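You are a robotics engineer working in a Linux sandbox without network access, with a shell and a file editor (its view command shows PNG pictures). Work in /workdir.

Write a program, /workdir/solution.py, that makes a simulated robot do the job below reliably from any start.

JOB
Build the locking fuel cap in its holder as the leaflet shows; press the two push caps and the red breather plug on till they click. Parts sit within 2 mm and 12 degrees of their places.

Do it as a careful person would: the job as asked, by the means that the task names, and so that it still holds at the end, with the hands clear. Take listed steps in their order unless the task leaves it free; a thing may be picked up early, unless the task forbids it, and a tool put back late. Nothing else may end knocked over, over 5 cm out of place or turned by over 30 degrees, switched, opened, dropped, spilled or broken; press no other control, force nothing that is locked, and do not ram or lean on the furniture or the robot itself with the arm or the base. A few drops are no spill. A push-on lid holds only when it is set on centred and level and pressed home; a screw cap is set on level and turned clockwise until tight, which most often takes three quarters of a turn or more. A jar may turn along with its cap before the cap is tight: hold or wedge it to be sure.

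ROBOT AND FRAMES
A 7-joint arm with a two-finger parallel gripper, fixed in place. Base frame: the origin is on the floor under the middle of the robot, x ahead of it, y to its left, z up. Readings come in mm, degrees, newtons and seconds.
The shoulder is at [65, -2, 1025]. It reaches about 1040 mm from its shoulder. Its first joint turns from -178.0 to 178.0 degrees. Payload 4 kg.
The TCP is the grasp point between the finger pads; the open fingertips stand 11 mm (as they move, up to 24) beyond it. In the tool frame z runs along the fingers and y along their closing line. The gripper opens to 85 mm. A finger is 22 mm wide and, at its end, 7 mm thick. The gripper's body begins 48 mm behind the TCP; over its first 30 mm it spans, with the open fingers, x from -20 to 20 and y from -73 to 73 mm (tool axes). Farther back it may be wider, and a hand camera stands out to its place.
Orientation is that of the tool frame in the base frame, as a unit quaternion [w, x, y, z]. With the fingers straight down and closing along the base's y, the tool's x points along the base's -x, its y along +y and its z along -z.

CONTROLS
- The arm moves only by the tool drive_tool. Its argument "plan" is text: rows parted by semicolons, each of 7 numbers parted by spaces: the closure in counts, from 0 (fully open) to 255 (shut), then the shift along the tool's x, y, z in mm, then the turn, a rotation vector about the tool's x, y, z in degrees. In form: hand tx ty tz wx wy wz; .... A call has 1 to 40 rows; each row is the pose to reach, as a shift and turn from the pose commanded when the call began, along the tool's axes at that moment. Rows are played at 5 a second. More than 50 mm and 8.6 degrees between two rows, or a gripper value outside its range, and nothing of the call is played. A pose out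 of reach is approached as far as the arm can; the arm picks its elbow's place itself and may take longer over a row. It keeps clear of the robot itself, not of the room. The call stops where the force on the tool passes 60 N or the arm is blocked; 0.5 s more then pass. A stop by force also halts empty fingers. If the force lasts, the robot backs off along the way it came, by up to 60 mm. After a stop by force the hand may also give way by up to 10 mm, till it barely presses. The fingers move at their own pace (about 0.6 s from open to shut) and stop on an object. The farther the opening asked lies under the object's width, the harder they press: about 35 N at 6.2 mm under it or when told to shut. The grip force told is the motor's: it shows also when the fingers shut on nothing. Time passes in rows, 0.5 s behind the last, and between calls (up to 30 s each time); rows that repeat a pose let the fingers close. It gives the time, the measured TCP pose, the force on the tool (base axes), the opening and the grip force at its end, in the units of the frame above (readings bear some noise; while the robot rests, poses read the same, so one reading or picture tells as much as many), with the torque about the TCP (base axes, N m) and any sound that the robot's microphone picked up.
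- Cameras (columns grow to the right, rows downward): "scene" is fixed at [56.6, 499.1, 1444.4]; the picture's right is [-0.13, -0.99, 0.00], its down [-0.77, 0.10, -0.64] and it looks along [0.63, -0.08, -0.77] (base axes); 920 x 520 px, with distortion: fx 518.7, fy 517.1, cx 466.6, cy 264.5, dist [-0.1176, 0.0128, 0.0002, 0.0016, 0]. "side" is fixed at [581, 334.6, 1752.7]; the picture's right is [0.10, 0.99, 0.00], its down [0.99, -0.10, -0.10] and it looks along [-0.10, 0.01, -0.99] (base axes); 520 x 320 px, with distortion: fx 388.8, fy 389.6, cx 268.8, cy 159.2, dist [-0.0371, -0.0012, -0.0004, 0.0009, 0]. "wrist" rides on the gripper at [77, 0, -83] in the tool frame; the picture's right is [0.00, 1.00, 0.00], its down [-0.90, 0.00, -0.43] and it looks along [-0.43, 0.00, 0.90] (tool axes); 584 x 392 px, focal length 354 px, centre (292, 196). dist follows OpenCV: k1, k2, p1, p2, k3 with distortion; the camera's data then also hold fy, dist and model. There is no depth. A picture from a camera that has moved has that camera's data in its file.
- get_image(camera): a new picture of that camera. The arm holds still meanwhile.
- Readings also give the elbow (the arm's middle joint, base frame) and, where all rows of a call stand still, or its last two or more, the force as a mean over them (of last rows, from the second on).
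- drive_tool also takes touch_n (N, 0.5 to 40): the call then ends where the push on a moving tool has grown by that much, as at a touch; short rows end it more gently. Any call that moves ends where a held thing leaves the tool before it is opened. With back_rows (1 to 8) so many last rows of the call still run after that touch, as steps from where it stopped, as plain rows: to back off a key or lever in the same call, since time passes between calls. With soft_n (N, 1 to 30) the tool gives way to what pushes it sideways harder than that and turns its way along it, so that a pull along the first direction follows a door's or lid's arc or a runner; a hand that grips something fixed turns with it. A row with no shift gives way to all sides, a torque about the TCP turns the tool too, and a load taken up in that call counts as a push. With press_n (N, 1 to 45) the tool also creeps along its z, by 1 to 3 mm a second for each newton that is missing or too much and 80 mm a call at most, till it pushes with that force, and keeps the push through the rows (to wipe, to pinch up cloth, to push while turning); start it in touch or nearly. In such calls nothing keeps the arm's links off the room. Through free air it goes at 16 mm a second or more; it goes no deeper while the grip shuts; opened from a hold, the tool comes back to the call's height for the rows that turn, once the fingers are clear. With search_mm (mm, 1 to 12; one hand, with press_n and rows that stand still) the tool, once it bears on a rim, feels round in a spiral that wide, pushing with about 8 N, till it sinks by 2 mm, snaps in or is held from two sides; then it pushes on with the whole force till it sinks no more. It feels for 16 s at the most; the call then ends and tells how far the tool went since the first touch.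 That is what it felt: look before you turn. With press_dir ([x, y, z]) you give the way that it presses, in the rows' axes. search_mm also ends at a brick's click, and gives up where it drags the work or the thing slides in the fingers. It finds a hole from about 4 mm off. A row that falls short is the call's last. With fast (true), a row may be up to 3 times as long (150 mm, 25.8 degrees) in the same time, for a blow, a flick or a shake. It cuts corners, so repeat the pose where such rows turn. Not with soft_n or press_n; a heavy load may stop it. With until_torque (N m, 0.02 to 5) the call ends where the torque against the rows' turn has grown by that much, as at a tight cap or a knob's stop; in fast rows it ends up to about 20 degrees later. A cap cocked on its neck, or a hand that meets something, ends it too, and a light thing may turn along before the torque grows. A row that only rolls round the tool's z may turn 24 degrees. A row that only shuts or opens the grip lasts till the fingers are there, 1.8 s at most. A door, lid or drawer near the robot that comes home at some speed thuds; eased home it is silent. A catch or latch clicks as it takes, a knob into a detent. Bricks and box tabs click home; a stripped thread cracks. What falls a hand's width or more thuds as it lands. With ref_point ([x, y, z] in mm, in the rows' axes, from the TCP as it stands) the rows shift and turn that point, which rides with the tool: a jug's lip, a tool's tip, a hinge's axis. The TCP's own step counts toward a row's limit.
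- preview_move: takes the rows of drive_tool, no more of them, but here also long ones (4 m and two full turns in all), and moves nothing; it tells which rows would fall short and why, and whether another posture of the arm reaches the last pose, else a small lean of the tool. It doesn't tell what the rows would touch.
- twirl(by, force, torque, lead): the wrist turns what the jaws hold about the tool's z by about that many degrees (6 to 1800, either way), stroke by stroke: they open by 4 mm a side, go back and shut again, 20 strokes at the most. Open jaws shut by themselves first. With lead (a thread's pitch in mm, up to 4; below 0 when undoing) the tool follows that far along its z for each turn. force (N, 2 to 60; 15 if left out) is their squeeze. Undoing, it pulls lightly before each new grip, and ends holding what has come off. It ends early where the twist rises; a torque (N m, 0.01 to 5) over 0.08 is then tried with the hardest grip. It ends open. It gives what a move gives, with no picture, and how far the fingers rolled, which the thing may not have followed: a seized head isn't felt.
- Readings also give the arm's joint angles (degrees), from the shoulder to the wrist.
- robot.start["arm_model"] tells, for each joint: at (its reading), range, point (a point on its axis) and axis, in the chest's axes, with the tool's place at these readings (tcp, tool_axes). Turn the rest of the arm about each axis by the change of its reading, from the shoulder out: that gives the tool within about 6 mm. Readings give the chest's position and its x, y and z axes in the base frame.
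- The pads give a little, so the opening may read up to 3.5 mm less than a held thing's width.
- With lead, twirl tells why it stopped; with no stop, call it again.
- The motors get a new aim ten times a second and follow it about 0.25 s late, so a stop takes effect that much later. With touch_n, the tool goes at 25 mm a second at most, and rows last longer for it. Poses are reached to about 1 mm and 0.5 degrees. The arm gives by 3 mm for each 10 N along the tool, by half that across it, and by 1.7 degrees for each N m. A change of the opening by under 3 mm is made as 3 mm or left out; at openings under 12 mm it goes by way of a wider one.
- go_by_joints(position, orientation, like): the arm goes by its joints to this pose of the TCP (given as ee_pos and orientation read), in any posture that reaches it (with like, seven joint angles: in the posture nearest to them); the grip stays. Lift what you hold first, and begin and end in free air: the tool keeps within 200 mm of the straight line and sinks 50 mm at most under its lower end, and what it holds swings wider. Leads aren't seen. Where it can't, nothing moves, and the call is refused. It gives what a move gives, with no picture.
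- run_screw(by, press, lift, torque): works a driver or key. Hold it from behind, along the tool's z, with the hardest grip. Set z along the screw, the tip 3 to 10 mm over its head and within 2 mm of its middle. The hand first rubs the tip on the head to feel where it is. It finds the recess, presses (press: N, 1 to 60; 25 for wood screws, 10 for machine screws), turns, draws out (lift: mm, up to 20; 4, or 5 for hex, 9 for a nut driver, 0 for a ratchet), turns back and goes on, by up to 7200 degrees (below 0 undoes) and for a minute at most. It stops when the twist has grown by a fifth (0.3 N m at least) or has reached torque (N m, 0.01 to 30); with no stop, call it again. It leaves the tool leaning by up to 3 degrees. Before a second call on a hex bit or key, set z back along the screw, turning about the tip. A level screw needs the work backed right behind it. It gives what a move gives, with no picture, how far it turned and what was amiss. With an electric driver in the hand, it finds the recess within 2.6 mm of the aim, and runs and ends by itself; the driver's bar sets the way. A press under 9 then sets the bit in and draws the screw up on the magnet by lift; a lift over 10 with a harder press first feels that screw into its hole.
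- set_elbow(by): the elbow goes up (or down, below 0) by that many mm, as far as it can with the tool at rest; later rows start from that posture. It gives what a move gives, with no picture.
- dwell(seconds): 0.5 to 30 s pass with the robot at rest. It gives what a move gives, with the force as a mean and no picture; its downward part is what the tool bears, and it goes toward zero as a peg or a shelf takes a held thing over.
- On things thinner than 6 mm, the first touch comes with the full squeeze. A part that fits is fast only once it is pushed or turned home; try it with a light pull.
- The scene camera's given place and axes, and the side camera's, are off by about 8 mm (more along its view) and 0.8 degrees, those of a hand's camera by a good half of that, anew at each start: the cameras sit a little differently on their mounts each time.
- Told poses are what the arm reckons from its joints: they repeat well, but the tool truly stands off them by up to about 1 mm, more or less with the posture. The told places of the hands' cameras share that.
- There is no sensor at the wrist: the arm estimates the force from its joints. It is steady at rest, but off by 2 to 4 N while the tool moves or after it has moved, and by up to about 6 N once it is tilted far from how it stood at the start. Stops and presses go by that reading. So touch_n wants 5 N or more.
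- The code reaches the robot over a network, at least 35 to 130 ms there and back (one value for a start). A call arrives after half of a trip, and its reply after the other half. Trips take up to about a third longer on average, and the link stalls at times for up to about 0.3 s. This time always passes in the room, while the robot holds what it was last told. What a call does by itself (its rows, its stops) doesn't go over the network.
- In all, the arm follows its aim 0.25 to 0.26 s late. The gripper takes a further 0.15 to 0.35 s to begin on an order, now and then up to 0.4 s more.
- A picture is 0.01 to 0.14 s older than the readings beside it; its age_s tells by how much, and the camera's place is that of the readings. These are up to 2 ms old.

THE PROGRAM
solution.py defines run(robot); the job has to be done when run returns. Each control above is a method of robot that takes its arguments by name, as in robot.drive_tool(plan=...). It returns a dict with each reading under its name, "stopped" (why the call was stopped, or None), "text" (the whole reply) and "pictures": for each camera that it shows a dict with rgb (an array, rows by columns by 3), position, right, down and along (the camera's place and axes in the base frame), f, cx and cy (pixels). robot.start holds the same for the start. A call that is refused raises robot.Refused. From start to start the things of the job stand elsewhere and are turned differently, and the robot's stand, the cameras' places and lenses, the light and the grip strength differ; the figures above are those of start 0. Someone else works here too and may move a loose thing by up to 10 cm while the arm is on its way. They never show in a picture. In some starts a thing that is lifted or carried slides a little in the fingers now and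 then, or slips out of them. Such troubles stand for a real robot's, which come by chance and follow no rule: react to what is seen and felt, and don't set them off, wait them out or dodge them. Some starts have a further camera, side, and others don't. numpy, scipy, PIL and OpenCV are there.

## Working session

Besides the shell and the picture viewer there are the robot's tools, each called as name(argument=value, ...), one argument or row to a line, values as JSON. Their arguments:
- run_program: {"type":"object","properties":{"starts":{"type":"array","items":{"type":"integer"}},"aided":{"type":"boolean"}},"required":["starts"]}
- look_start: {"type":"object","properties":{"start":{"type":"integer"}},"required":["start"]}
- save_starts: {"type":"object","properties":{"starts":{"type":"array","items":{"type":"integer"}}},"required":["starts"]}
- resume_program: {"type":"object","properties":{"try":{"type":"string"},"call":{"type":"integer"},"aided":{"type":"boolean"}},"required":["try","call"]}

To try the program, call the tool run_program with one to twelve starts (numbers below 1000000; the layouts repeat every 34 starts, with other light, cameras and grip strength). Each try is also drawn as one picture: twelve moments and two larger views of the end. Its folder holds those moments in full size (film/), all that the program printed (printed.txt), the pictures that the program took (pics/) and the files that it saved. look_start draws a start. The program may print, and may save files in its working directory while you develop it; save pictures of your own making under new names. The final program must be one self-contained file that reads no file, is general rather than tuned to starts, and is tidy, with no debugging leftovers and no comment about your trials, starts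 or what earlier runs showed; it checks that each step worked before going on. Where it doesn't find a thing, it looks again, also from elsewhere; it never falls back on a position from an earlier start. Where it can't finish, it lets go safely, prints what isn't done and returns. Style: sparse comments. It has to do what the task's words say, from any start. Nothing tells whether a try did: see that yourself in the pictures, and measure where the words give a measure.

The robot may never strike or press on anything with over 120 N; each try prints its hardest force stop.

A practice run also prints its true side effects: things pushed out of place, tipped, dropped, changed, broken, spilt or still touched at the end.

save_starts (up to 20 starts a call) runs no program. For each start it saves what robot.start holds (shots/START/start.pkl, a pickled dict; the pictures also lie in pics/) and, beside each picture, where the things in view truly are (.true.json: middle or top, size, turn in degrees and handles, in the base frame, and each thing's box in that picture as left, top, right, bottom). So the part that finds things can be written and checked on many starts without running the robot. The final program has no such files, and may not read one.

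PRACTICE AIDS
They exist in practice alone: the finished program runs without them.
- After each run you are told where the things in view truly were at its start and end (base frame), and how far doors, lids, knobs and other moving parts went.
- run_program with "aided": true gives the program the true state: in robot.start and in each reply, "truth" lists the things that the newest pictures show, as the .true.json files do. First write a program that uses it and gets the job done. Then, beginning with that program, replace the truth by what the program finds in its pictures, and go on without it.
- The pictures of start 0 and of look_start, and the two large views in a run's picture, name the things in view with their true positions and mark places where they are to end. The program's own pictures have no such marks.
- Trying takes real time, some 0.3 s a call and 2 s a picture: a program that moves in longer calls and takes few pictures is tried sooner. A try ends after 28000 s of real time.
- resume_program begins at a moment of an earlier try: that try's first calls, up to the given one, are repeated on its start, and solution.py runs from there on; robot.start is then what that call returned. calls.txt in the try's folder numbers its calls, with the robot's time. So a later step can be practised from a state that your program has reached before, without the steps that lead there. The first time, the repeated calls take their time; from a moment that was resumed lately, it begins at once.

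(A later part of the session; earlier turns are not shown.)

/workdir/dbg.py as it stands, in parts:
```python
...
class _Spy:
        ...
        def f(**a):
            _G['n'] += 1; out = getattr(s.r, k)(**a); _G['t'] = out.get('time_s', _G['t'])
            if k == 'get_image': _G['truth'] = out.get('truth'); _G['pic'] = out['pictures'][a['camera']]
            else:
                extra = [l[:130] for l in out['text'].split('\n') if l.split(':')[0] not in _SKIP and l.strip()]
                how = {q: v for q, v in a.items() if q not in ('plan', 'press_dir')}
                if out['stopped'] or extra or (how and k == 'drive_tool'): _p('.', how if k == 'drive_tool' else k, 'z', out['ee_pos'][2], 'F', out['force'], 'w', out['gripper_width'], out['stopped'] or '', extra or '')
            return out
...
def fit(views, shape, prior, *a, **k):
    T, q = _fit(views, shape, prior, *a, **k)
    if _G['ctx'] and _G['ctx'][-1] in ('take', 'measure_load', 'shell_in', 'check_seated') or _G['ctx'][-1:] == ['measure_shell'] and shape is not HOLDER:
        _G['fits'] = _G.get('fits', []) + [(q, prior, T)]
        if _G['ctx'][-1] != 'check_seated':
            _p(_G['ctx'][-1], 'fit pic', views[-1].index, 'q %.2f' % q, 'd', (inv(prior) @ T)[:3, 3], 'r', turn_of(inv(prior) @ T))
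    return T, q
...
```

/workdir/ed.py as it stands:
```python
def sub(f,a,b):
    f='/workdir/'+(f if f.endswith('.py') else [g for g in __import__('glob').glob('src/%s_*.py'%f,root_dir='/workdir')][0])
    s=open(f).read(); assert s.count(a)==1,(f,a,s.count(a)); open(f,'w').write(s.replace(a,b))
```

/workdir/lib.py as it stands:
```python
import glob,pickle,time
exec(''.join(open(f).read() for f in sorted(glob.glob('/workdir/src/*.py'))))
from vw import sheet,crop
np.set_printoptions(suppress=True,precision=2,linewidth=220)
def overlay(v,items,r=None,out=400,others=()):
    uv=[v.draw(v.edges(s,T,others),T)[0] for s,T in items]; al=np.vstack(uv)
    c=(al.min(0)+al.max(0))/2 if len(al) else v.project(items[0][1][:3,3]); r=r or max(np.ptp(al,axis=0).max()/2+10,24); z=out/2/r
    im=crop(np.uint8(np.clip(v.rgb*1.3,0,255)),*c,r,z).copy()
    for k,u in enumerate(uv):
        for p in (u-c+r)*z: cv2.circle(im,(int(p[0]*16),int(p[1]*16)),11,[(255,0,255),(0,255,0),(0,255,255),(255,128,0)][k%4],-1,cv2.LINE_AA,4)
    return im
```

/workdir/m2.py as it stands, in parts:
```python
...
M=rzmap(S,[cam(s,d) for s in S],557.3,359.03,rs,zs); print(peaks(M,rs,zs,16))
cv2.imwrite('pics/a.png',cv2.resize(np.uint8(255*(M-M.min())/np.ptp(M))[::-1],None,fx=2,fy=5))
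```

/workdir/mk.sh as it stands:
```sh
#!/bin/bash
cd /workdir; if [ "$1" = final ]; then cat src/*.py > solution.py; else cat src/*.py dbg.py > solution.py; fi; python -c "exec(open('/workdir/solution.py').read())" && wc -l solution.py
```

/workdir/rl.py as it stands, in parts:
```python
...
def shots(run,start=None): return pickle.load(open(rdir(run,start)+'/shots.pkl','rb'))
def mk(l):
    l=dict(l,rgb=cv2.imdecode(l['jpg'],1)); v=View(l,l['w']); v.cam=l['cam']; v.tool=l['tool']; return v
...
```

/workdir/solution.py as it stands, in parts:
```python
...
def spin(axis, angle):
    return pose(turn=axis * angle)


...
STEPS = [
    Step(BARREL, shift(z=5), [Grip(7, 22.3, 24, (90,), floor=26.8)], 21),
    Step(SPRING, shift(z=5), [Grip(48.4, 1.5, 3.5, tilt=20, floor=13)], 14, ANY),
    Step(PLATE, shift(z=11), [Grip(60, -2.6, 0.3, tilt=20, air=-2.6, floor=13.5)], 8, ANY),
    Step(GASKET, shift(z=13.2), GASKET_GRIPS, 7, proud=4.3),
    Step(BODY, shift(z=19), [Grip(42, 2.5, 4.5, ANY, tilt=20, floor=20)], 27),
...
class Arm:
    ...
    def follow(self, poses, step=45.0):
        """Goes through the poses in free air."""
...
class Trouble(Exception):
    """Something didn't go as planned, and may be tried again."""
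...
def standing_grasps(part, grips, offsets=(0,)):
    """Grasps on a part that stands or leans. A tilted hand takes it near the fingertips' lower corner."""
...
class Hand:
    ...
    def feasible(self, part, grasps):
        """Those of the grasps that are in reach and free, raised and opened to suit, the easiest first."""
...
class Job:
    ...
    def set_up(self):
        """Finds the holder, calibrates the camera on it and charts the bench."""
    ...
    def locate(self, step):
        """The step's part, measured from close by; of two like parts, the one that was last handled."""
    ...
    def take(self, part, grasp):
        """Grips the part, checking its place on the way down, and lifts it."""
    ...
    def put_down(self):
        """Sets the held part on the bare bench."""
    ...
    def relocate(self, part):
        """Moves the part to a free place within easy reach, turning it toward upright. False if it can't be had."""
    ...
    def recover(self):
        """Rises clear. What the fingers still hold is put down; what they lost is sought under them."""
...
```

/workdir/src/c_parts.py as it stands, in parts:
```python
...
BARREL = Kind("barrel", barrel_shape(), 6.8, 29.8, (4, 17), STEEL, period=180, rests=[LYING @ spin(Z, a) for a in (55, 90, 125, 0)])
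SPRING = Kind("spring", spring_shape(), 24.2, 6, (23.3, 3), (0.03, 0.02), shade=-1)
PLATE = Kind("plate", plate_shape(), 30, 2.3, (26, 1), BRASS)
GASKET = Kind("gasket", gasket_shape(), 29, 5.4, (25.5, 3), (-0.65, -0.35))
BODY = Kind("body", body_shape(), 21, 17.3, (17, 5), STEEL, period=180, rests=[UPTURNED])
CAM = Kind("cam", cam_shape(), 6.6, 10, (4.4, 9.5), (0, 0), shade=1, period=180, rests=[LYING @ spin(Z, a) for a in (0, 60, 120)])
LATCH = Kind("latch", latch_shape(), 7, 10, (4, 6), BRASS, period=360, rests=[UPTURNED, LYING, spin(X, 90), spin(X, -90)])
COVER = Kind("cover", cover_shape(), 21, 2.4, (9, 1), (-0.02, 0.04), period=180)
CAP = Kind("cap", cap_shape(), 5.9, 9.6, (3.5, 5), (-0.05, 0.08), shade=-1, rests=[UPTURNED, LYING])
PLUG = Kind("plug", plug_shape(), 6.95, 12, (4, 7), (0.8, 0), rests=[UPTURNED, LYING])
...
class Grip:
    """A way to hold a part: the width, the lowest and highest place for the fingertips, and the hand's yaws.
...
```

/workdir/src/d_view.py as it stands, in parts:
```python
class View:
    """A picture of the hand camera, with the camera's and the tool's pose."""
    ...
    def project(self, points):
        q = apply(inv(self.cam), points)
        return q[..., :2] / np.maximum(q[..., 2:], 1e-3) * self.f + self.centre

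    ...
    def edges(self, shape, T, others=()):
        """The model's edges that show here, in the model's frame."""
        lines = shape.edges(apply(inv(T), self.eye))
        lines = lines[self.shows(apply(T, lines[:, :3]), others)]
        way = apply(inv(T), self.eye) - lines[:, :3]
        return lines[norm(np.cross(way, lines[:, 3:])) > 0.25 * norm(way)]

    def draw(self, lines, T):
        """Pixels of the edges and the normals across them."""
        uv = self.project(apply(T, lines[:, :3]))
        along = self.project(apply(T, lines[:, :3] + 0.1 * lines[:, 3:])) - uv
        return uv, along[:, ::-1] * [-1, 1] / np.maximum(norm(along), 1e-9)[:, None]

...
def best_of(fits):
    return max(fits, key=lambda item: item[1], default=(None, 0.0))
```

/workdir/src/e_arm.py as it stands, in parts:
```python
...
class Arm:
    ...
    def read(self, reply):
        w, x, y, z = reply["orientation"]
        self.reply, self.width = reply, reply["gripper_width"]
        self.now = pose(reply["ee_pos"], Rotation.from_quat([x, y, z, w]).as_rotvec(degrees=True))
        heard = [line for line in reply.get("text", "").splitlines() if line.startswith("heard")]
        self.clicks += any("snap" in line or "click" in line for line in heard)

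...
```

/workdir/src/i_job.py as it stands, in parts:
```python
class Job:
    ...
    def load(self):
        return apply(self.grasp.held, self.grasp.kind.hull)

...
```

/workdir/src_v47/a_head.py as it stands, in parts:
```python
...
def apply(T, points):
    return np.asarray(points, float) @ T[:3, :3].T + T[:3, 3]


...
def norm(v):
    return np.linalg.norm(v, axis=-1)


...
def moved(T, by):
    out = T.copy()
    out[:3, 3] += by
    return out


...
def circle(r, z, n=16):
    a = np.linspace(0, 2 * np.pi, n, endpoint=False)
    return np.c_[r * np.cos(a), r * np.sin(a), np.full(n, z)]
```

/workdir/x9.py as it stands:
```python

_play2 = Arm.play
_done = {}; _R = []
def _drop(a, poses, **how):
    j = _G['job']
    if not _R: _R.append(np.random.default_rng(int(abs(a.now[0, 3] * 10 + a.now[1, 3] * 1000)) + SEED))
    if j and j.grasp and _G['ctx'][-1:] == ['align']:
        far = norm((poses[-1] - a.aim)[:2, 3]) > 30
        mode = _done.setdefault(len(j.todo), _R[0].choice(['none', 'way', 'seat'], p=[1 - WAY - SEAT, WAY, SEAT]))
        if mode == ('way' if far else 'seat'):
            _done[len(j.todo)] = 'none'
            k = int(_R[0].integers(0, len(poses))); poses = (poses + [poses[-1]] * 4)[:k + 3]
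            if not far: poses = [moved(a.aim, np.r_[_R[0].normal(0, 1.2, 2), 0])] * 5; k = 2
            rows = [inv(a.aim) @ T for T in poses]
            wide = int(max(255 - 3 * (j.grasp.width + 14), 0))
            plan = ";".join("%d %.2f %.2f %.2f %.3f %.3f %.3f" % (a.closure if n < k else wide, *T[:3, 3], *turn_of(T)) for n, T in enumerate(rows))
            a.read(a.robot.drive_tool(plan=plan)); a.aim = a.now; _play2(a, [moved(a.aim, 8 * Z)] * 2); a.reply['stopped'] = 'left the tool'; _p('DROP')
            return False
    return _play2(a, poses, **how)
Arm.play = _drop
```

```bash
cd /workdir && for s in 204 223; do awk '$1>=30 && $1<=52' runs/052_start$s/log.txt | cut -c1-220; echo; done; awk '$1>=312 && $1<=365' runs/052_start236/log.txt | cut -c1-220
```

```text
  33    76    examine -> barrel 0.92 at [411.44 339.59 740.24] yaw 107 tilt 0 TRUE d[ 0.6 -0.6 -0.1] yaw -75.0 tilt 0 foot 740.0 pic 14
  33    76   take tilt 0 yaw -163 open 21 give 1.7 cost 4 swing 0 posture [241.31  40.57 -27.04]
  36    83    take fit pic 15 q 0.67 d [-0.02 -0.17  0.  ] r [ 0.   -0.    0.35]
  36    83    take fit pic 15 q 0.67 d [-0.02 -0.17  0.  ] r [ 0.   -0.    0.35]
  38    86    . {'touch_n': 8} z 787.1 F [0.0, 1.1, -0.4] w 20.8  
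  39    86    take fit pic 16 q 0.58 d [-0.25  0.38  0.  ] r [ 0.  -0.  -0.3]
  39    86    take fit pic 16 q 0.58 d [ 0.11 -0.05 -0.  ] r [ 0.   -0.   -0.24]
  40    87     grip -2.0 -> w 7.2 f 35.3 z 787.4
  41    88   take -> w 7.2 f 35.4
  42    88    measure_load fit pic 17 q 0.62 d [-0.34  0.15 -0.  ] r [ 0.   -0.   -0.44]
  43    91     lag 6 [0.61 0.08 0.2 ] [0.61 0.08 0.2 ]
  44    91      measure_load fit pic 18 q 0.52 d [ 0.11 -1.35 -0.  ] r [ 0.   -0.   -0.24]
  44    91      TROUBLE the barrel has moved in the fingers pic 18
  44    91  recover 
  45    92   put_down 
  47    96    . {'touch_n': 7} z 789.2 F [-1.1, 3.4, 2.1] w 6.8 stopped in row 8: the force on the tool changed by as much as was asked; the commanded pose now lies on the row's line, as far along as the tool got ["stopp
  51   102   put_down -> barrel 0.00 at [533.22 260.76 742.04] yaw 120 tilt 0 TRUE d[24.8 99.2 54.1] yaw -45.0 tilt 0 foot 796.0
  51   102  advance ======== 0 barrel

  33    74    examine -> barrel 0.86 at [464.67 327.43 740.46] yaw 97 tilt 0 TRUE d[ 0.3 -0.4 -0.4] yaw 96.0 tilt 0 foot 740.0 pic 14
  33    74   take tilt 0 yaw -173 open 21 give 1.7 cost 4 swing 0 posture [209.71  44.62 -32.05]
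  36    82    take fit pic 15 q 0.62 d [-0.18 -0.16 -0.  ] r [0.   0.   0.67]
  36    82    take fit pic 15 q 0.62 d [-0.18  0.35 -0.  ] r [0.   0.   0.58]
  38    84    . {'touch_n': 8} z 786.7 F [-1.9, 0.1, 2.4] w 20.8  
  39    84    take fit pic 16 q 0.54 d [ 0.32 -0.17 -0.  ] r [ 0.   -0.    0.26]
  39    84    take fit pic 16 q 0.54 d [-0.07  0.31 -0.  ] r [ 0.   -0.    0.31]
  40    86     grip -2.0 -> w 7.3 f 30.8 z 786.4
  41    87   take -> w 7.3 f 30.9
  42    87    measure_load fit pic 17 q 0.56 d [-0.17  0.49 -0.  ] r [ 0.   -0.   -0.25]
  43    89     lag 7 [ 0.18 -0.03  0.11] [ 0.18 -0.03  0.11]
  44    89      measure_load fit pic 18 q 0.21 d [-0.44  0.06 -0.  ] r [ 0.    0.   -0.08]
  44    89      TROUBLE the barrel has moved in the fingers pic 18
  44    89  recover 
  45    91   put_down 
  47    95    . {'touch_n': 7} z 786.6 F [-1.4, 0.3, 5.6] w 7.3  
  51    99   put_down -> barrel 0.00 at [404.27 415.86 740.66] yaw 135 tilt 0 TRUE d[116.8 -20.9  57.4] yaw 133.0 tilt 1 foot 797.0
  51    99  advance ======== 0 barrel

 312   510    . {'touch_n': 8} z 781.1 F [-0.6, -1.7, -1.3] w 27.5  
 313   510    take fit pic 101 q 0.93 d [ 0.06 -0.12  0.  ] r [-0.    0.   -0.36]
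 313   510    take fit pic 101 q 0.93 d [ 0.06 -0.12  0.  ] r [-0.    0.   -0.36]
 314   512     grip 5.0 -> w 13.9 f 26.8 z 781.0
 315   514   take -> w 13.9 f 26.1
 316   514    measure_load fit pic 102 q 0.84 d [ 0.14  0.   -0.  ] r [0.   0.   0.11]
 316   514    measure_load fit pic 102 q 0.85 d [-0.48 -0.02 -0.33] r [-0.03  6.96  0.  ]
 316   514    measure_load fit pic 102 q 0.85 d [ 0.02 -0.04  1.18] r [-0.02  6.82  0.  ]
 316   514    measure_load fit pic 102 q 0.84 d [ 0.19 -0.01 -0.32] r [-0.    0.16  0.  ]
 316   514    measure_load fit pic 102 q 0.83 d [ 0.68 -0.03  0.19] r [-0.01  2.28  0.  ]
 316   514    measure_load fit pic 102 q 0.84 d [ 0.82  0.01 -0.28] r [ 0.02 -6.63 -0.  ]
 316   514    measure_load fit pic 102 q 0.84 d [ 0.86 -0.01  1.37] r [ 0.02 -6.72 -0.  ]
 317   518     . {} z 821.7 F [-0.9, -2.4, -0.7] w 5.5 stopped in row 16: the held thing left the tool; the commanded pose is now the measured one ['stopped in row 16: the held thing left the tool; the commanded pose is 
 317   518     TROUBLE a part slipped out pic 102
 317   518  recover 
 318   519  advance ======== 7 latch
 323   528    examine -> latch 0.86 at [638.33 284.05 747.87] yaw -144 tilt 0 TRUE d[0.5 0.3 0.1] yaw -144.0 tilt 0 foot 748.0 pic 104
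 323   528   relocate 
 323   528    take tilt 0 yaw -54 open 34 give 0.3 cost 8 swing 0 posture [ 90.51  61.41 100.25]
 326   534     take fit pic 105 q 0.90 d [-0.01  0.06  0.  ] r [0.   0.   0.75]
 326   534     take fit pic 105 q 0.90 d [-0.01  0.06  0.  ] r [0.   0.   0.75]
 328   536     . {'touch_n': 8} z 772.1 F [-0.4, -1.1, -1.6] w 34.5  
 329   536     take fit pic 106 q 0.89 d [-0.15 -0.2   0.  ] r [ 0.    0.   -0.11]
 329   536     take fit pic 106 q 0.89 d [ 0.19 -0.2   0.  ] r [ 0.    0.   -0.11]
 330   539      grip 10.9 -> w 14.8 f 18.8 z 778.3
 330   539      TROUBLE the grip on the latch is wrong pic 106
 330   539  recover 
 332   542  advance ======== 7 latch
 337   551    examine -> latch 0.84 at [637.51 281.58 747.87] yaw -143 tilt 0 TRUE d[0.3 0.8 0.1] yaw -143.0 tilt 0 foot 748.0 pic 108
 337   551   relocate 
 337   551    take tilt 0 yaw 127 open 34 give 0.3 cost 32 swing 0 posture [ 92.32  61.07 -79.35]
 340   556     take fit pic 109 q 0.90 d [-0.16 -0.22  0.  ] r [-0.    0.   -0.11]
 340   556     take fit pic 109 q 0.90 d [0.27 0.26 0.  ] r [-0.   0.  -0.1]
 342   559     . {'touch_n': 8} z 772.1 F [0.1, 0.6, 0.5] w 34.5  
 343   559     take fit pic 110 q 0.88 d [ 0.23 -0.26  0.  ] r [-0.    0.    0.48]
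 343   559     take fit pic 110 q 0.88 d [-0.12 -0.26  0.  ] r [-0.   0.   0.5]
 344   561      grip 10.9 -> w 14.8 f 17.7 z 778.3
 344   561      TROUBLE the grip on the latch is wrong pic 110
 344   561  recover 
 346   564  advance ======== 7 latch
 351   573    examine -> latch 0.82 at [631.51 276.1  747.87] yaw -144 tilt 0 TRUE d[0.3 0.2 0.1] yaw -144.0 tilt 0 foot 748.0 pic 112
 351   573   take tilt 0 yaw -144 open 18 give 1.5 cost 48 swing 0 posture [100.39  60.02  10.29]
 354   580    take fit pic 113 q 0.86 d [0.4  0.17 0.  ] r [ 0.  -0.   0.5]
 354   580    take fit pic 113 q 0.86 d [-0.08  0.18  0.  ] r [ 0.   -0.    0.51]
 356   583    . {'touch_n': 8} z 776.7 F [0.4, -1.2, -0.4] w 17.7  
 357   583    take fit pic 114 q 0.92 d [-0.29  0.03  0.  ] r [ 0.   -0.   -0.21]
 357   583    take fit pic 114 q 0.92 d [0.13 0.03 0.  ] r [ 0.   -0.   -0.16]
 358   584     grip 5.0 -> w 13.9 f 27.0 z 776.7
 359   586   take -> w 13.9 f 27.3
 360   586    measure_load fit pic 115 q 0.79 d [ 0.41 -0.02  0.  ] r [-0.   -0.    0.22]
 360   586    measure_load fit pic 115 q 0.78 d [-0.46 -0.01  0.12] r [-0.01  6.15 -0.  ]
 360   586    measure_load fit pic 115 q 0.79 d [ 0.28 -0.03  1.15] r [-0.01  5.64 -0.  ]
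 360   586    measure_load fit pic 115 q 0.77 d [-0.14  0.01  0.38] r [ 0.   -0.56  0.  ]
 360   586    measure_load fit pic 115 q 0.82 d [ 0.75 -0.05  0.03] r [-0.    2.23 -0.  ]
 360   586    measure_load fit pic 115 q 0.77 d [0.36 0.02 0.29] r [ 0.01 -7.31  0.  ]
 360   586    measure_load fit pic 115 q 0.81 d [ 1.15 -0.03  0.25] r [ 0.   -4.45  0.  ]
 361   589     lag 12 [-0.25 -0.42 -0.1 ] [-0.25 -0.42 -0.1 ]
 362   589      measure_load fit pic 116 q 0.87 d [0.02 0.06 0.  ] r [-0.   -0.    0.36]
 362   589      measure_load fit pic 116 q 0.86 d [-0.73  0.    0.57] r [ 0.03  6.26 -0.  ]
 362   589      measure_load fit pic 116 q 0.87 d [-0.06 -0.02  1.78] r [ 0.03  6.04 -0.  ]
 362   589      measure_load fit pic 116 q 0.86 d [-0.34  0.03  0.64] r [-0.   -0.48  0.  ]
 362   589      measure_load fit pic 116 q 0.86 d [ 0.46 -0.06  0.39] r [ 0.01  2.31 -0.  ]
 362   589      measure_load fit pic 116 q 0.85 d [0.14 0.04 0.54] r [-0.04 -7.27  0.  ]
 362   589      measure_load fit pic 116 q 0.86 d [0.18 0.02 2.17] r [-0.04 -7.31  0.  ]
 362   589      shell_in fit pic 116 q 0.79 d [-0.22  0.16  0.4 ] r [ 0.   -0.    0.04]
 363   590     lag 3 [ 0.04 -0.23 -0.5 ] [ 0.04 -0.23 -0.5 ]
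 364   590      measure_load fit pic 117 q 0.89 d [-0.03  0.02  0.  ] r [-0.    0.    0.01]
 364   590      measure_load fit pic 117 q 0.89 d [-0.67  0.    0.49] r [ 0.03  6.26 -0.  ]
 364   590      measure_load fit pic 117 q 0.58 d [-0.43 -0.07  0.35] r [ 0.04  6.79 -0.  ]
 364   590      measure_load fit pic 117 q 0.88 d [-0.2   0.01  0.29] r [ 0.    0.15 -0.  ]
 364   590      measure_load fit pic 117 q 0.89 d [ 0.54 -0.07  0.29] r [ 0.01  2.34 -0.  ]
 364   590      measure_load fit pic 117 q 0.88 d [0.41 0.02 0.1 ] r [-0.04 -6.66  0.  ]
 364   590      measure_load fit pic 117 q 0.88 d [0.38 0.01 1.81] r [-0.04 -6.67  0.  ]
 364   590      shell_in fit pic 117 q 0.82 d [-0.13  0.05  0.29] r [ 0.   -0.    0.15]
 365   591     lag 1 [ 0.08 -0.1  -0.08] [ 0.08 -0.1  -0.08]
 365   591    align -> goal z 803.0 now-goal [ 0.08 -0.1 ]
```

```bash
cd /workdir && cat mm.py | head -40; cat > ml.py <<'E'
import sys, pickle, cv2, numpy as np
exec(''.join(open('src/'+f).read() for f in sorted(__import__('os').listdir('src')) if f.endswith('.py')))
tiles=[]
for a in sys.argv[1:]:
    r,s,i=a.split(':'); L=pickle.load(open('runs/%03d_start%s/shots.pkl'%(int(r),s),'rb')); d=L[int(i)]
    rgb=cv2.imdecode(d['jpg'],1); v=View(dict(d,rgb=rgb),d['w']); v.cam,v.tool=d['cam'],d['tool']
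    kind=[k for k in (BARREL,SPRING,PLATE,GASKET,BODY,CAM,LATCH,COVER,CAP,PLUG) if k.name==d['kind']][0]
    T=v.tool@d['held']; c=v.project(apply(T,kind.middle)); R=45; S=4
    M=np.array([[S,0,(R-c[0])*S],[0,S,(R-c[1])*S]])
    im=cv2.warpAffine(rgb,M,(2*R*S,2*R*S),flags=cv2.INTER_CUBIC); im2=im.copy()
    uv,_=v.draw(v.edges(kind.shape,T),T)
    for p in uv: cv2.circle(im2,tuple(np.round(M@np.r_[p,1]).astype(int).tolist()),1,(255,0,0),-1)
    tiles.append(np.vstack([im,im2]))
cv2.imwrite('pics/a.png',np.hstack(tiles)[...,::-1])
E
python ml.py 52:204:17 52:204:18 52:223:17 52:223:18
```

```text
# mm.py run:start:idx[:radius] ... crops round the picture's middle
from rl import *
ims=[]; C={}
for c in sys.argv[1:]:
    q=c.split(':'); L=C.get(tuple(q[:2])) or C.setdefault(tuple(q[:2]),shots(q[0],q[1])); l=L[int(q[2])]; v=mk(l); r=int(q[3]) if len(q)>3 else 120; at=(292,196)
    if len(q)>4:
        from c7 import NAME
        at=min((v.project(np.array(t['centre'])) for t in l['truth'] if NAME.get(t['name'])==q[4]),key=lambda u:norm(u-(292,196)),default=at)
    ims.append(crop(np.uint8(np.clip(v.rgb*1.2,0,255)),*at,r,160/r).copy())
sheet(ims,4,'a',sys.argv[1:])
```

View /workdir/pics/a.png

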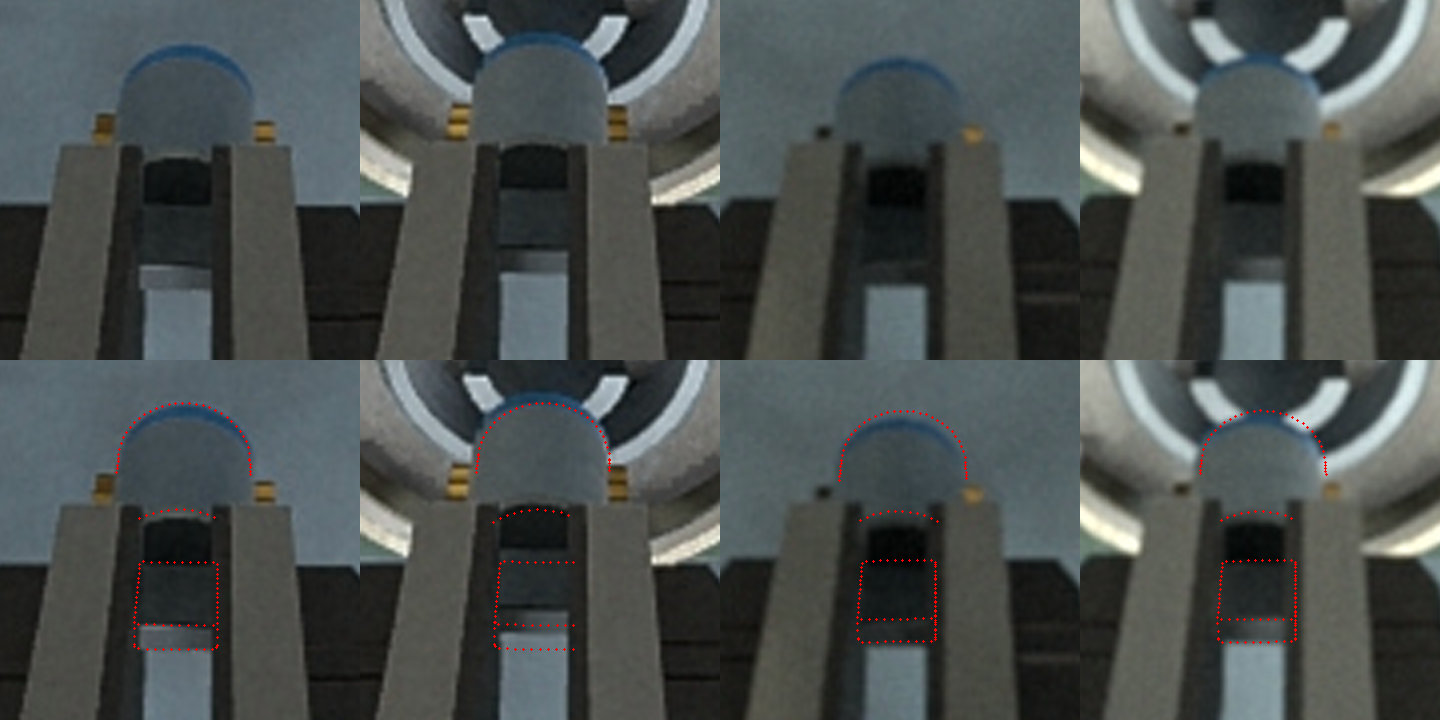

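```bash
cd /workdir && cat rl.py; cat > ml2.py <<'E'
from rl import *
import glob, collections
KN={k.name:k for k in (BARREL,SPRING,PLATE,GASKET,BODY,CAM,LATCH,COVER,CAP,PLUG)}
rows=collections.defaultdict(list)
for f in sorted(glob.glob('runs/0[45][0-9]_start*/shots.pkl')):
    L=pickle.load(open(f,'rb'))
    for i,l in enumerate(L):
        if l['held'] is None or l['kind'] not in sys.argv[1:] or 'take' in l['tag']: continue
        v=mk(l); kind=KN[l['kind']]; prior=v.tool@l['held']; turn=2 if kind.period else .01
        fs=[fit([v],kind.shape,moved(prior,v.tool[:3,0]*s),(1,1,.01,.01,.01,turn),axes=prior[:3,:3]) for s in (0,-1,1)]
        b=best_of(fs); dx=lambda T:(T-prior)[:3,3]@v.tool[:3,0]
        rows[l['kind']].append((f[5:-10],i,l['tag'],fs[0][1],dx(fs[0][0]),b[1],dx(b[0])))
for k,R in rows.items():
    q=np.array([r[3:] for r in R]); print(k,len(R),np.percentile(q[:,0],[0,5,25,50]).round(2),np.percentile(q[:,2],[0,5,25,50]).round(2))
    for r in R:
        if abs(r[6]-r[4])>0.35: print('  ',r[0],r[1],r[2][-6:],np.round(r[3:],2))
E
export OMP_NUM_THREADS=1 OPENBLAS_NUM_THREADS=1; (timeout 500 python ml2.py barrel cam > o1.txt 2>&1 &  timeout 500 python ml2.py cap plug > o2.txt 2>&1; wait); cat o1.txt o2.txt | head -120
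```

```text
from lib import *
import sys
KN={s.kind.name:s.kind for s in STEPS}
def rdir(run,start=None):
    return sorted(glob.glob('/workdir/runs/%03d_start%s'%(int(run),'*' if start is None else start)))[0]
def shots(run,start=None): return pickle.load(open(rdir(run,start)+'/shots.pkl','rb'))
def mk(l):
    l=dict(l,rgb=cv2.imdecode(l['jpg'],1)); v=View(l,l['w']); v.cam=l['cam']; v.tool=l['tool']; return v
if __name__=='__main__':
    # rl.py run start idx,idx [radius] [o]
    L=shots(sys.argv[1],sys.argv[2]); r=int(sys.argv[4]) if len(sys.argv)>4 else 0; ims=[]; idx=[]
    for q in sys.argv[3].split(','): idx+=list(range(int(q.split('-')[0]),int(q.split('-')[-1])+1))
    for i in idx:
        l=L[i]; v=mk(l); im=np.uint8(np.clip(v.rgb*1.2,0,255))
        if not r: ims.append(cv2.resize(im,None,fx=.7,fy=.7,interpolation=cv2.INTER_AREA)); continue
        c=(292,196) if l['tag'].split('/')[-1] in('locate','make_room') else (292,255)
        if l['held'] is not None:
            k=KN[l['kind']]; c=v.project(apply(v.tool@l['held'],k.middle))
        im=crop(im,*c,r,160/r).copy()
        if l['held'] is not None and len(sys.argv)>5:
            T=v.tool@l['held']
            for p in (v.draw(v.edges(k.shape,T),T)[0]-c+r)*160/r: cv2.circle(im,(int(p[0]*16),int(p[1]*16)),11,(255,0,255),-1,cv2.LINE_AA,4)
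        ims.append(im)
    sheet(ims,min(len(ims),4 if r else 3),'a',['%d %s'%(i,L[i]['tag'].split('/')[-1]) for i in idx])
barrel 221 [0.21 0.32 0.41 0.48] [0.24 0.34 0.42 0.48]
   042_start25 18 dvance [ 0.35  0.21  0.42 -1.49]
   042_start26 18 /align [ 0.28 -0.05  0.3  -0.55]
   042_start26 19 /align [ 0.21 -0.09  0.24 -0.5 ]
   042_start27 19 /align [ 0.35  0.15  0.36 -0.96]
   044_start30 68 /align [ 0.4  -0.15  0.42  0.38]
   046_start32 17 /align [ 0.44  0.2   0.47 -0.16]
   046_start32 20 /align [0.28 0.   0.31 0.38]
   047_start116 19 /align [ 0.36  0.01  0.42 -0.38]
   047_start20 80 /align [ 0.31  0.14  0.36 -1.23]
   047_start35 22 /align [0.5  0.72 0.54 0.36]
   050_start104 18 /align [ 0.39  0.19  0.44 -0.59]
   050_start121 19 /align [ 0.41  0.12  0.42 -0.3 ]
cam 160 [0.43 0.47 0.56 0.61] [0.43 0.47 0.56 0.61]
cap 264 [0.52 0.6  0.68 0.75] [0.52 0.61 0.69 0.76]
plug 130 [0.45 0.51 0.59 0.64] [0.45 0.51 0.6  0.64]
```

```bash
cd /workdir && grep -H "grip 10.9" runs/*/log.txt | cut -c1-150; grep -H -A14 "open 34 give 0.3" runs/*/log.txt | grep -E "take ->|TROUBLE" | cut -c1-150; python rl.py 52 236 103,104,106,108,110,112,113,114 90
```

```text
runs/050_start124/log.txt: 532   932      grip 10.9 -> w 19.6 f 22.1 z 764.1
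runs/052_start236/log.txt: 330   539      grip 10.9 -> w 14.8 f 18.8 z 778.3
runs/052_start236/log.txt: 344   561      grip 10.9 -> w 14.8 f 17.7 z 778.3
runs/050_start124/log.txt- 533   933    take -> w 19.6 f 22.5
runs/052_start236/log.txt- 330   539      TROUBLE the grip on the latch is wrong pic 106
runs/052_start236/log.txt- 344   561      TROUBLE the grip on the latch is wrong pic 110
```

View /workdir/pics/a.png

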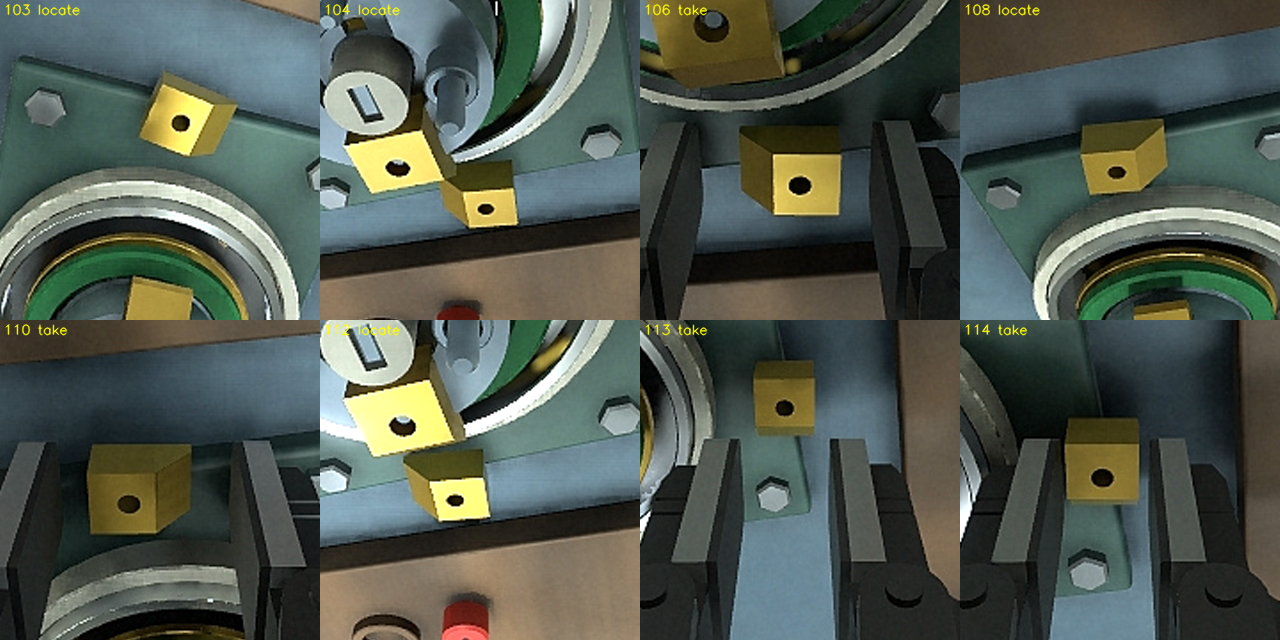

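```bash
cd /workdir && cat x10.py; cat mx.sh; python - <<'E'
from ed import sub
sub('c','Grip(19.9, 0.5, 0.8, (90,), offset=2.25)','Grip(19.9, -1.5, -1, (90,), offset=2.25, air=-1.5)')
sub('i','''        if agreement < 0.22 or norm((T - prior)[:3, 3]) > max(tolerance, 3 * (agreement > 0.55)):
''','''        shows = agreement > (0.15 if kind is BARREL else 0.22)
        if not shows or norm((T - prior)[:3, 3]) > max(tolerance, 3 * (agreement > 0.55)):
''')
E
```

```text
_grip = Arm.grip; _V = dict(sq=9, two=0)
def _g(a, w):
    if _G['ctx'][-1:] == ['take'] and w in (33, 51):
        z = a.now[2, 3]
        if _V['two']: _grip(a, w + 9 + 2.5); _p('pre', a.width, a.reply['finger_force'])
        _grip(a, w + 9 - _V['sq']); _p('GRIP z %.1f -> %.1f F %s w %.1f f %.1f tip %.1f' % (z, a.now[2, 3], a.reply['force'], a.width, a.reply['finger_force'], a.now[2, 3] - fingertip(a.width) - _G['job'].scene.bench))
    else: _grip(a, w)
Arm.grip = _g
def _build(j):
    j.set_up()
    for step in (STEPS[2], STEPS[8]):
        j.todo = [step] + [s for s in STEPS if s is not step]; _V.update(sq=9, two=0)
        j.relocate(j.locate(step))
        for tilt, sq, two in [(0, 2, 0), (0, 2, 1), (0, 1, 1), (0, 4, 1), (10, 2, 1), (25, 2, 1), (40, 4, 1)] * 2:
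            _V.update(sq=sq, two=two); W = 2 * step.kind.radius; low = -2
            try:
                part = j.locate(step); G = Grip(W, low, low + 2.5 + tilt / 10, ANY if step.kind is COVER else (0,), air=low); G.tilts = [-tilt, tilt]
                gs = list(standing_grasps(part, [G]))
                for g in gs if tilt else ():
                    t = np.sign(-g.T[2, 0]); g.T = g.T @ shift(-t * (10 - min(tilt / 2, 6)))
                g = j.hand.feasible(part, gs)[0]
                j.take(part, g); T = j.arm.aim
                j.arm.follow([moved(T, (0, 0, 60)), moved(T, (-20, 30, 60)) @ spin(Z, 20), T])
                if not j.holding: raise Trouble('lost')
                j.put_down(); print(step.kind.name, tilt, sq, two, 'ok', end='; ')
            except IndexError: print(tilt, 'none', end='; ')
            except Trouble as e:
                print(step.kind.name, tilt, sq, two, str(e)[-8:], end='; '); j.hand.failed.clear(); j.recover()
Job.build = _build
cd /workdir; cat src/*.py dbg.py x9.py > solution.py; echo "SEED, WAY, SEAT = $1, $2, $3" >> solution.py; sed -i 's/print("Trying again, as %s." % trouble)/pass/' solution.py
```

```bash
cd /workdir && cat > x12.py <<'E'

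def _build(j):
    j.set_up()
    step = STEPS[6]; j.todo = [step] + [s for s in STEPS if s is not step]
    j.relocate(j.locate(step))
    for low in (0.5, -0.5, -1.5, -2.2) * 2:
        try:
            part = j.locate(step)
            g = j.hand.feasible(part, standing_grasps(part, [Grip(19.9, low, low + 0.5, (90,), offset=2.25, air=low)]))[0]
            j.take(part, g); T = j.arm.aim; w = j.arm.width
            j.arm.follow([moved(T, (0, 0, 60)), moved(T, (-20, 30, 60)) @ spin(Z, 20), T])
            if not j.holding: raise Trouble('lost')
            j.put_down(); print(low, w, 'ok', end='; ')
        except IndexError: print(low, 'none', end='; ')
        except Trouble as e:
            print(low, str(e)[-12:], end='; '); j.hand.failed.clear(); j.recover()
Job.build = _build
E
cat src/*.py dbg.py x12.py > solution.py
```

```text
(no output)
```

run_program(
  starts=[236,209,218,227],
  aided=true,
)

```text
start 236: the program ran to its end; ended at 305 s after 189 calls; force stops 0; side effects: none; picture: runs/053_start236/film.png
truly, at the start (base frame, mm): fuel cap barrel middle [707.0, -4.0, 755.0], turned 127.0 degrees; seal spring middle [462.0, 563.0, 763.0], turned -51.0 degrees; seal plate middle [523.0, 489.0, 761.0], turned -51.0 degrees; rubber gasket middle [388.0, 503.0, 762.0], turned -51.0 degrees; latch body middle [480.0, 401.0, 761.0], turned -70.0 degrees; drive cam middle [464.0, 288.0, 745.0], turned -153.0 degrees; brass latch middle [706.0, 215.0, 757.0], turned -40.0 degrees; brass latch middle [745.0, 172.0, 757.0], turned -54.0 degrees; latch cover middle [727.0, 271.0, 761.0], turned -38.0 degrees; push cap middle [814.0, 2.0, 745.0], turned -144.0 degrees; push cap middle [679.0, 356.0, 745.0], turned -86.0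 degrees; breather plug middle [660.0, 229.0, 758.0], turned -95.0 degrees; ring board middle [455.0, 496.0, 751.0], turned -51.0 degrees; fuel cap shell middle [593.0, 324.0, 771.0], turned -45.0 degrees
truly, at the end (base frame, mm): fuel cap barrel middle [707.0, -4.0, 755.0], turned 127.0 degrees; seal spring middle [462.0, 563.0, 763.0], turned -51.0 degrees; seal plate middle [523.0, 489.0, 761.0], turned -51.0 degrees; rubber gasket middle [388.0, 503.0, 762.0], turned -51.0 degrees; latch body middle [480.0, 401.0, 761.0], turned -70.0 degrees; drive cam middle [464.0, 288.0, 745.0], turned -153.0 degrees; brass latch middle [706.0, 215.0, 757.0], turned -40.0 degrees; brass latch middle [608.0, 116.0, 745.0], turned -75.0 degrees; latch cover middle [727.0, 271.0, 761.0], turned -38.0 degrees; push cap middle [814.0, 2.0, 745.0], turned -144.0 degrees; breather plug middle [660.0, 229.0, 758.0], turned -95.0 degrees; latch board middle [726.0, 196.0, 751.0], turned -48.0 degrees; fuel cap shell middle [593.0, 324.0, 771.0], turned -45.0 degrees; leaflet middle [854.0, 407.0, 873.0], turned -51.0 degrees; ring board middle [455.0, 496.0, 751.0], turned -51.0 degrees
0.5 tch is wrong; -0.5 19.7 ok; -1.5 19.7 ok; -2.2 19.7 ok; 0.5 tch is wrong; -0.5 19.7 ok; -1.5 lost; -2.2 19.7 ok; The fuel cap is built.

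start 209: the program ran to its end; ended at 314 s after 193 calls; force stops 0; side effects: none; picture: runs/053_start209/film.png
truly, at the start (base frame, mm): fuel cap barrel middle [610.0, 415.0, 755.0], turned -60.0 degrees; seal spring middle [378.0, 463.0, 763.0], turned -27.0 degrees; seal plate middle [463.0, 420.0, 761.0], turned -27.0 degrees; rubber gasket middle [334.0, 378.0, 762.0], turned -27.0 degrees; latch body middle [380.0, 544.0, 749.0], turned -168.0 degrees; drive cam middle [842.0, 108.0, 757.0], turned -173.0 degrees; brass latch middle [727.0, 153.0, 757.0], turned -32.0 degrees; brass latch middle [771.0, 116.0, 757.0], turned -46.0 degrees; latch cover middle [740.0, 212.0, 761.0], turned -30.0 degrees; push cap middle [665.0, 258.0, 745.0], turned 117.0 degrees; push cap middle [563.0, 182.0, 745.0], turned -105.0 degrees; breather plug middle [478.0, 246.0, 746.0], turned -58.0 degrees; fuel cap shell middle [557.0, 288.0, 771.0], turned -45.0 degrees; ring board middle [399.0, 399.0, 751.0], turned -27.0 degrees
truly, at the end (base frame, mm): fuel cap barrel middle [610.0, 415.0, 755.0], turned -60.0 degrees; seal spring middle [378.0, 463.0, 763.0], turned -27.0 degrees; seal plate middle [463.0, 420.0, 761.0], turned -27.0 degrees; rubber gasket middle [334.0, 378.0, 762.0], turned -27.0 degrees; latch body middle [380.0, 544.0, 749.0], turned -168.0 degrees; drive cam middle [842.0, 108.0, 757.0], turned -173.0 degrees; brass latch middle [615.0, 70.0, 745.0], turned 90.0 degrees; brass latch middle [771.0, 116.0, 757.0], turned -46.0 degrees; latch cover middle [740.0, 212.0, 761.0], turned -30.0 degrees; push cap middle [665.0, 258.0, 745.0], turned 117.0 degrees; push cap middle [563.0, 182.0, 745.0], turned -105.0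 degrees; breather plug middle [478.0, 246.0, 746.0], turned -58.0 degrees; latch board middle [749.0, 137.0, 751.0], turned -40.0 degrees; fuel cap shell middle [557.0, 288.0, 771.0], turned -45.0 degrees; ring board middle [399.0, 399.0, 751.0], turned -27.0 degrees; leaflet middle [769.0, 470.0, 873.0], turned -51.0 degrees
0.5 tch is wrong; -0.5 19.5 ok; -1.5 19.5 ok; -2.2 19.5 ok; 0.5 tch is wrong; -0.5 19.5 ok; -1.5 19.5 ok; -2.2 19.5 ok; The fuel cap is built.

start 218: the program ran to its end; ended at 326 s after 201 calls; force stops 0; side effects: none; picture: runs/053_start218/film.png
truly, at the start (base frame, mm): fuel cap barrel middle [340.0, 326.0, 755.0], turned -103.0 degrees; seal spring middle [472.0, 584.0, 763.0], turned -102.0 degrees; seal plate middle [452.0, 490.0, 761.0], turned -102.0 degrees; rubber gasket middle [378.0, 604.0, 762.0], turned -102.0 degrees; latch body middle [607.0, 522.0, 749.0], turned 143.0 degrees; drive cam middle [574.0, 277.0, 745.0], turned 88.0 degrees; brass latch middle [476.0, 123.0, 757.0], turned -82.0 degrees; brass latch middle [476.0, 65.0, 757.0], turned -96.0 degrees; latch cover middle [530.0, 150.0, 761.0], turned -80.0 degrees; push cap middle [676.0, -47.0, 745.0], turned 7.0 degrees; push cap middle [548.0, -45.0, 745.0], turned 5.0 degrees; breather plug middle [610.0, 4.0, 746.0], turned 117.0 degrees
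truly, at the end (base frame, mm): fuel cap barrel middle [340.0, 326.0, 755.0], turned -103.0 degrees; seal spring middle [472.0, 584.0, 763.0], turned -102.0 degrees; seal plate middle [452.0, 490.0, 761.0], turned -102.0 degrees; rubber gasket middle [378.0, 604.0, 762.0], turned -102.0 degrees; latch body middle [607.0, 522.0, 749.0], turned 143.0 degrees; drive cam middle [574.0, 277.0, 745.0], turned 88.0 degrees; brass latch middle [616.0, 71.0, 745.0], turned -104.0 degrees; brass latch middle [476.0, 65.0, 757.0], turned -96.0 degrees; latch cover middle [530.0, 150.0, 761.0], turned -80.0 degrees; push cap middle [676.0, -47.0, 745.0], turned 7.0 degrees; push cap middle [548.0, -45.0, 745.0], turned 5.0 degrees; breather plug middle [610.0, 4.0, 746.0], turned 117.0 degrees; latch board middle [478.0, 95.0, 751.0], turned -90.0 degrees; fuel cap shell middle [498.0, 310.0, 771.0], turned -90.0 degrees; leaflet middle [794.0, 340.0, 873.0], turned -99.0 degrees; purple-marked lever middle [463.0, -326.0, 761.0], turned -90.0 degrees
0.5 19.6 ok; -0.5 19.6 ok; -1.5 19.6 ok; -2.2 19.6 ok; 0.5 tch is wrong; -0.5 19.6 ok; -1.5 19.6 ok; -2.2 19.6 ok; The fuel cap is built.

start 227: the program ran to its end; ended at 333 s after 205 calls; force stops 0; side effects: none; picture: runs/053_start227/film.png
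truly, at the start (base frame, mm): fuel cap barrel middle [728.0, 289.0, 755.0], turned 40.0 degrees; seal spring middle [389.0, 423.0, 763.0], turned -18.0 degrees; seal plate middle [480.0, 394.0, 761.0], turned -18.0 degrees; rubber gasket middle [359.0, 332.0, 762.0], turned -18.0 degrees; latch body middle [402.0, 239.0, 749.0], turned -132.0 degrees; drive cam middle [605.0, 157.0, 745.0], turned 95.0 degrees; brass latch middle [709.0, 109.0, 757.0], turned -36.0 degrees; brass latch middle [750.0, 68.0, 757.0], turned -50.0 degrees; latch cover middle [727.0, 166.0, 761.0], turned -34.0 degrees; push cap middle [815.0, -37.0, 745.0], turned -173.0 degrees; push cap middle [637.0, 5.0, 745.0], turned -114.0 degrees; breather plug middle [673.0, 96.0, 758.0], turned -132.0 degrees; fuel cap shell middle [593.0, 253.0, 771.0], turned -45.0 degrees; ring board middle [420.0, 363.0, 751.0], turned -18.0 degrees; latch board middle [730.0, 91.0, 751.0], turned -44.0 degrees
truly, at the end (base frame, mm): fuel cap barrel middle [728.0, 289.0, 755.0], turned 40.0 degrees; seal spring middle [389.0, 423.0, 763.0], turned -18.0 degrees; seal plate middle [480.0, 394.0, 761.0], turned -18.0 degrees; rubber gasket middle [359.0, 332.0, 762.0], turned -18.0 degrees; latch body middle [402.0, 239.0, 749.0], turned -132.0 degrees; drive cam middle [605.0, 157.0, 745.0], turned 95.0 degrees; brass latch middle [578.0, 43.0, 745.0], turned -75.0 degrees; brass latch middle [750.0, 68.0, 757.0], turned -50.0 degrees; latch cover middle [727.0, 166.0, 761.0], turned -34.0 degrees; push cap middle [815.0, -37.0, 745.0], turned -173.0 degrees; push cap middle [637.0, 5.0, 745.0], turned -114.0 degrees; breather plug middle [673.0, 96.0, 758.0], turned -132.0 degrees; latch board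 middle [730.0, 91.0, 751.0], turned -44.0 degrees; fuel cap shell middle [593.0, 253.0, 771.0], turned -45.0 degrees; ring board middle [420.0, 363.0, 751.0], turned -18.0 degrees
0.5 19.6 ok; -0.5 19.6 ok; -1.5 19.6 ok; -2.2 19.6 ok; 0.5 19.6 ok; -0.5 19.6 ok; -1.5 19.6 ok; -2.2 19.6 ok; The fuel cap is built.
```

```bash
cd /workdir && cp -r src src_v53 && ./mk.sh final && awk 'length>120 {print FILENAME":"FNR": "length}' src/*.py; python -m pyflakes solution.py 2>&1 | head; python -m pycodestyle --max-line-length=120 solution.py 2>&1 | head -5; for f in src/*.py; do echo "$f head:$(head -3 $f | grep -c '^$') tail:$(tail -2 $f | grep -c '^$')"; done; grep -n "#" solution.py
```

```text
1801 solution.py
src/c_parts.py:107: 128
src/c_parts.py:119: 129
src/c_parts.py:127: 132
src/c_parts.py:132: 130
src/c_parts.py:133: 122
src/d_view.py:20: 121
src/e_arm.py:111: 127
src/f_eye.py:13: 121
src/g_scene.py:81: 122
src/g_scene.py:118: 123
src/g_scene.py:161: 129
src/g_scene.py:195: 123
src/g_scene.py:234: 122
src/h_hand.py:51: 125
src/h_hand.py:55: 125
src/h_hand.py:70: 141
src/h_hand.py:113: 127
src/h_hand.py:146: 125
src/h_hand.py:165: 124
src/h_hand.py:166: 131
src/h_hand.py:168: 128
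src/i_job.py:211: 126
src/i_job.py:253: 130
src/i_job.py:351: 123
python3.13: No module named pyflakes
python3.13: No module named pycodestyle
src/a_head.py head:1 tail:2
src/b_shape.py head:1 tail:2
src/c_parts.py head:0 tail:2
src/d_view.py head:1 tail:2
src/e_arm.py head:2 tail:0
src/f_eye.py head:2 tail:0
src/g_scene.py head:2 tail:0
src/h_hand.py head:2 tail:0
src/i_job.py head:2 tail:0
360:# In its tower the barrel shows few edges, but its brass wafers show in the slots.
363:# Lying loose, it is told by the wafers and its blue foot.
366:# Poses in the shell's frame where a fallen part catches: in the trough, on the inner wall, against the posts.
423:# The gasket is taken by its wall, so that it stays round; on its pedestal only a leaning hand gets deep enough.
440:# Grips that serve only to move a standing part to where the hand can take it well.
473:        # Edge directions as doubled angles, so that the sign of an edge doesn't count.
1705:            # The ring has caught on the inner wall, and is drawn to the middle under the fingertips.
```

```bash
cd /workdir && cat > bm.py <<'E'
import glob,pickle,numpy as np,collections
n=0
for f in sorted(glob.glob('runs/0[2-5][0-9]_start*/shots.pkl')):
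    try: L=pickle.load(open(f,'rb'))
    except Exception: continue
    P=collections.defaultdict(list)
    for l in L:
        if not isinstance(l,dict): continue
        for t in l.get('truth') or []:
            if t['name'] in('ring board','latch board','leaflet','fuel cap shell'): P[t['name']].append(t['centre'])
    n+=bool(P)
    for k,v in P.items():
        d=np.linalg.norm(np.array(v)-v[0],axis=1).max()
        if d>4: print(f,k,round(d,1))
print(n)
E
timeout 500 python bm.py
```

```text
runs/024_start3/shots.pkl ring board 8.2
runs/024_start8/shots.pkl ring board 8.5
runs/025_start17/shots.pkl fuel cap shell 27.0
runs/037_start11/shots.pkl fuel cap shell 22.2
runs/046_start33/shots.pkl fuel cap shell 129.9
130
```

```bash
cd /workdir && python - <<'E'
import pickle,numpy as np
for f in ('025_start17','037_start11','046_start33'):
    L=pickle.load(open('runs/%s/shots.pkl'%f,'rb')); p=None; k=0
    for i,l in enumerate(L):
        for t in l.get('truth') or []:
            if t['name']=='fuel cap shell':
                c=np.array(t['centre'])
                if p is not None and np.linalg.norm(c-p)>3 and k<3: print(f,i,l['tag'],l['kind'],c-p,t['tilt']); k+=1
                p=c
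E
```

```text
025_start17 145 advance cover [ 1. -1. 27.] 3
025_start17 146 advance/insert/align cover [ -1.   0. -27.] 0
025_start17 151 advance/insert/align cover [-1.  3.  6.] 4
037_start11 33 advance/locate spring [-7. 19.  9.] 13
046_start33 63 advance spring [ 0.  0. 27.] 0
046_start33 64 advance/insert/align spring [ 2.  0. 12.] 2
046_start33 65 advance/locate spring [-122.  -48.  -47.] 0
```

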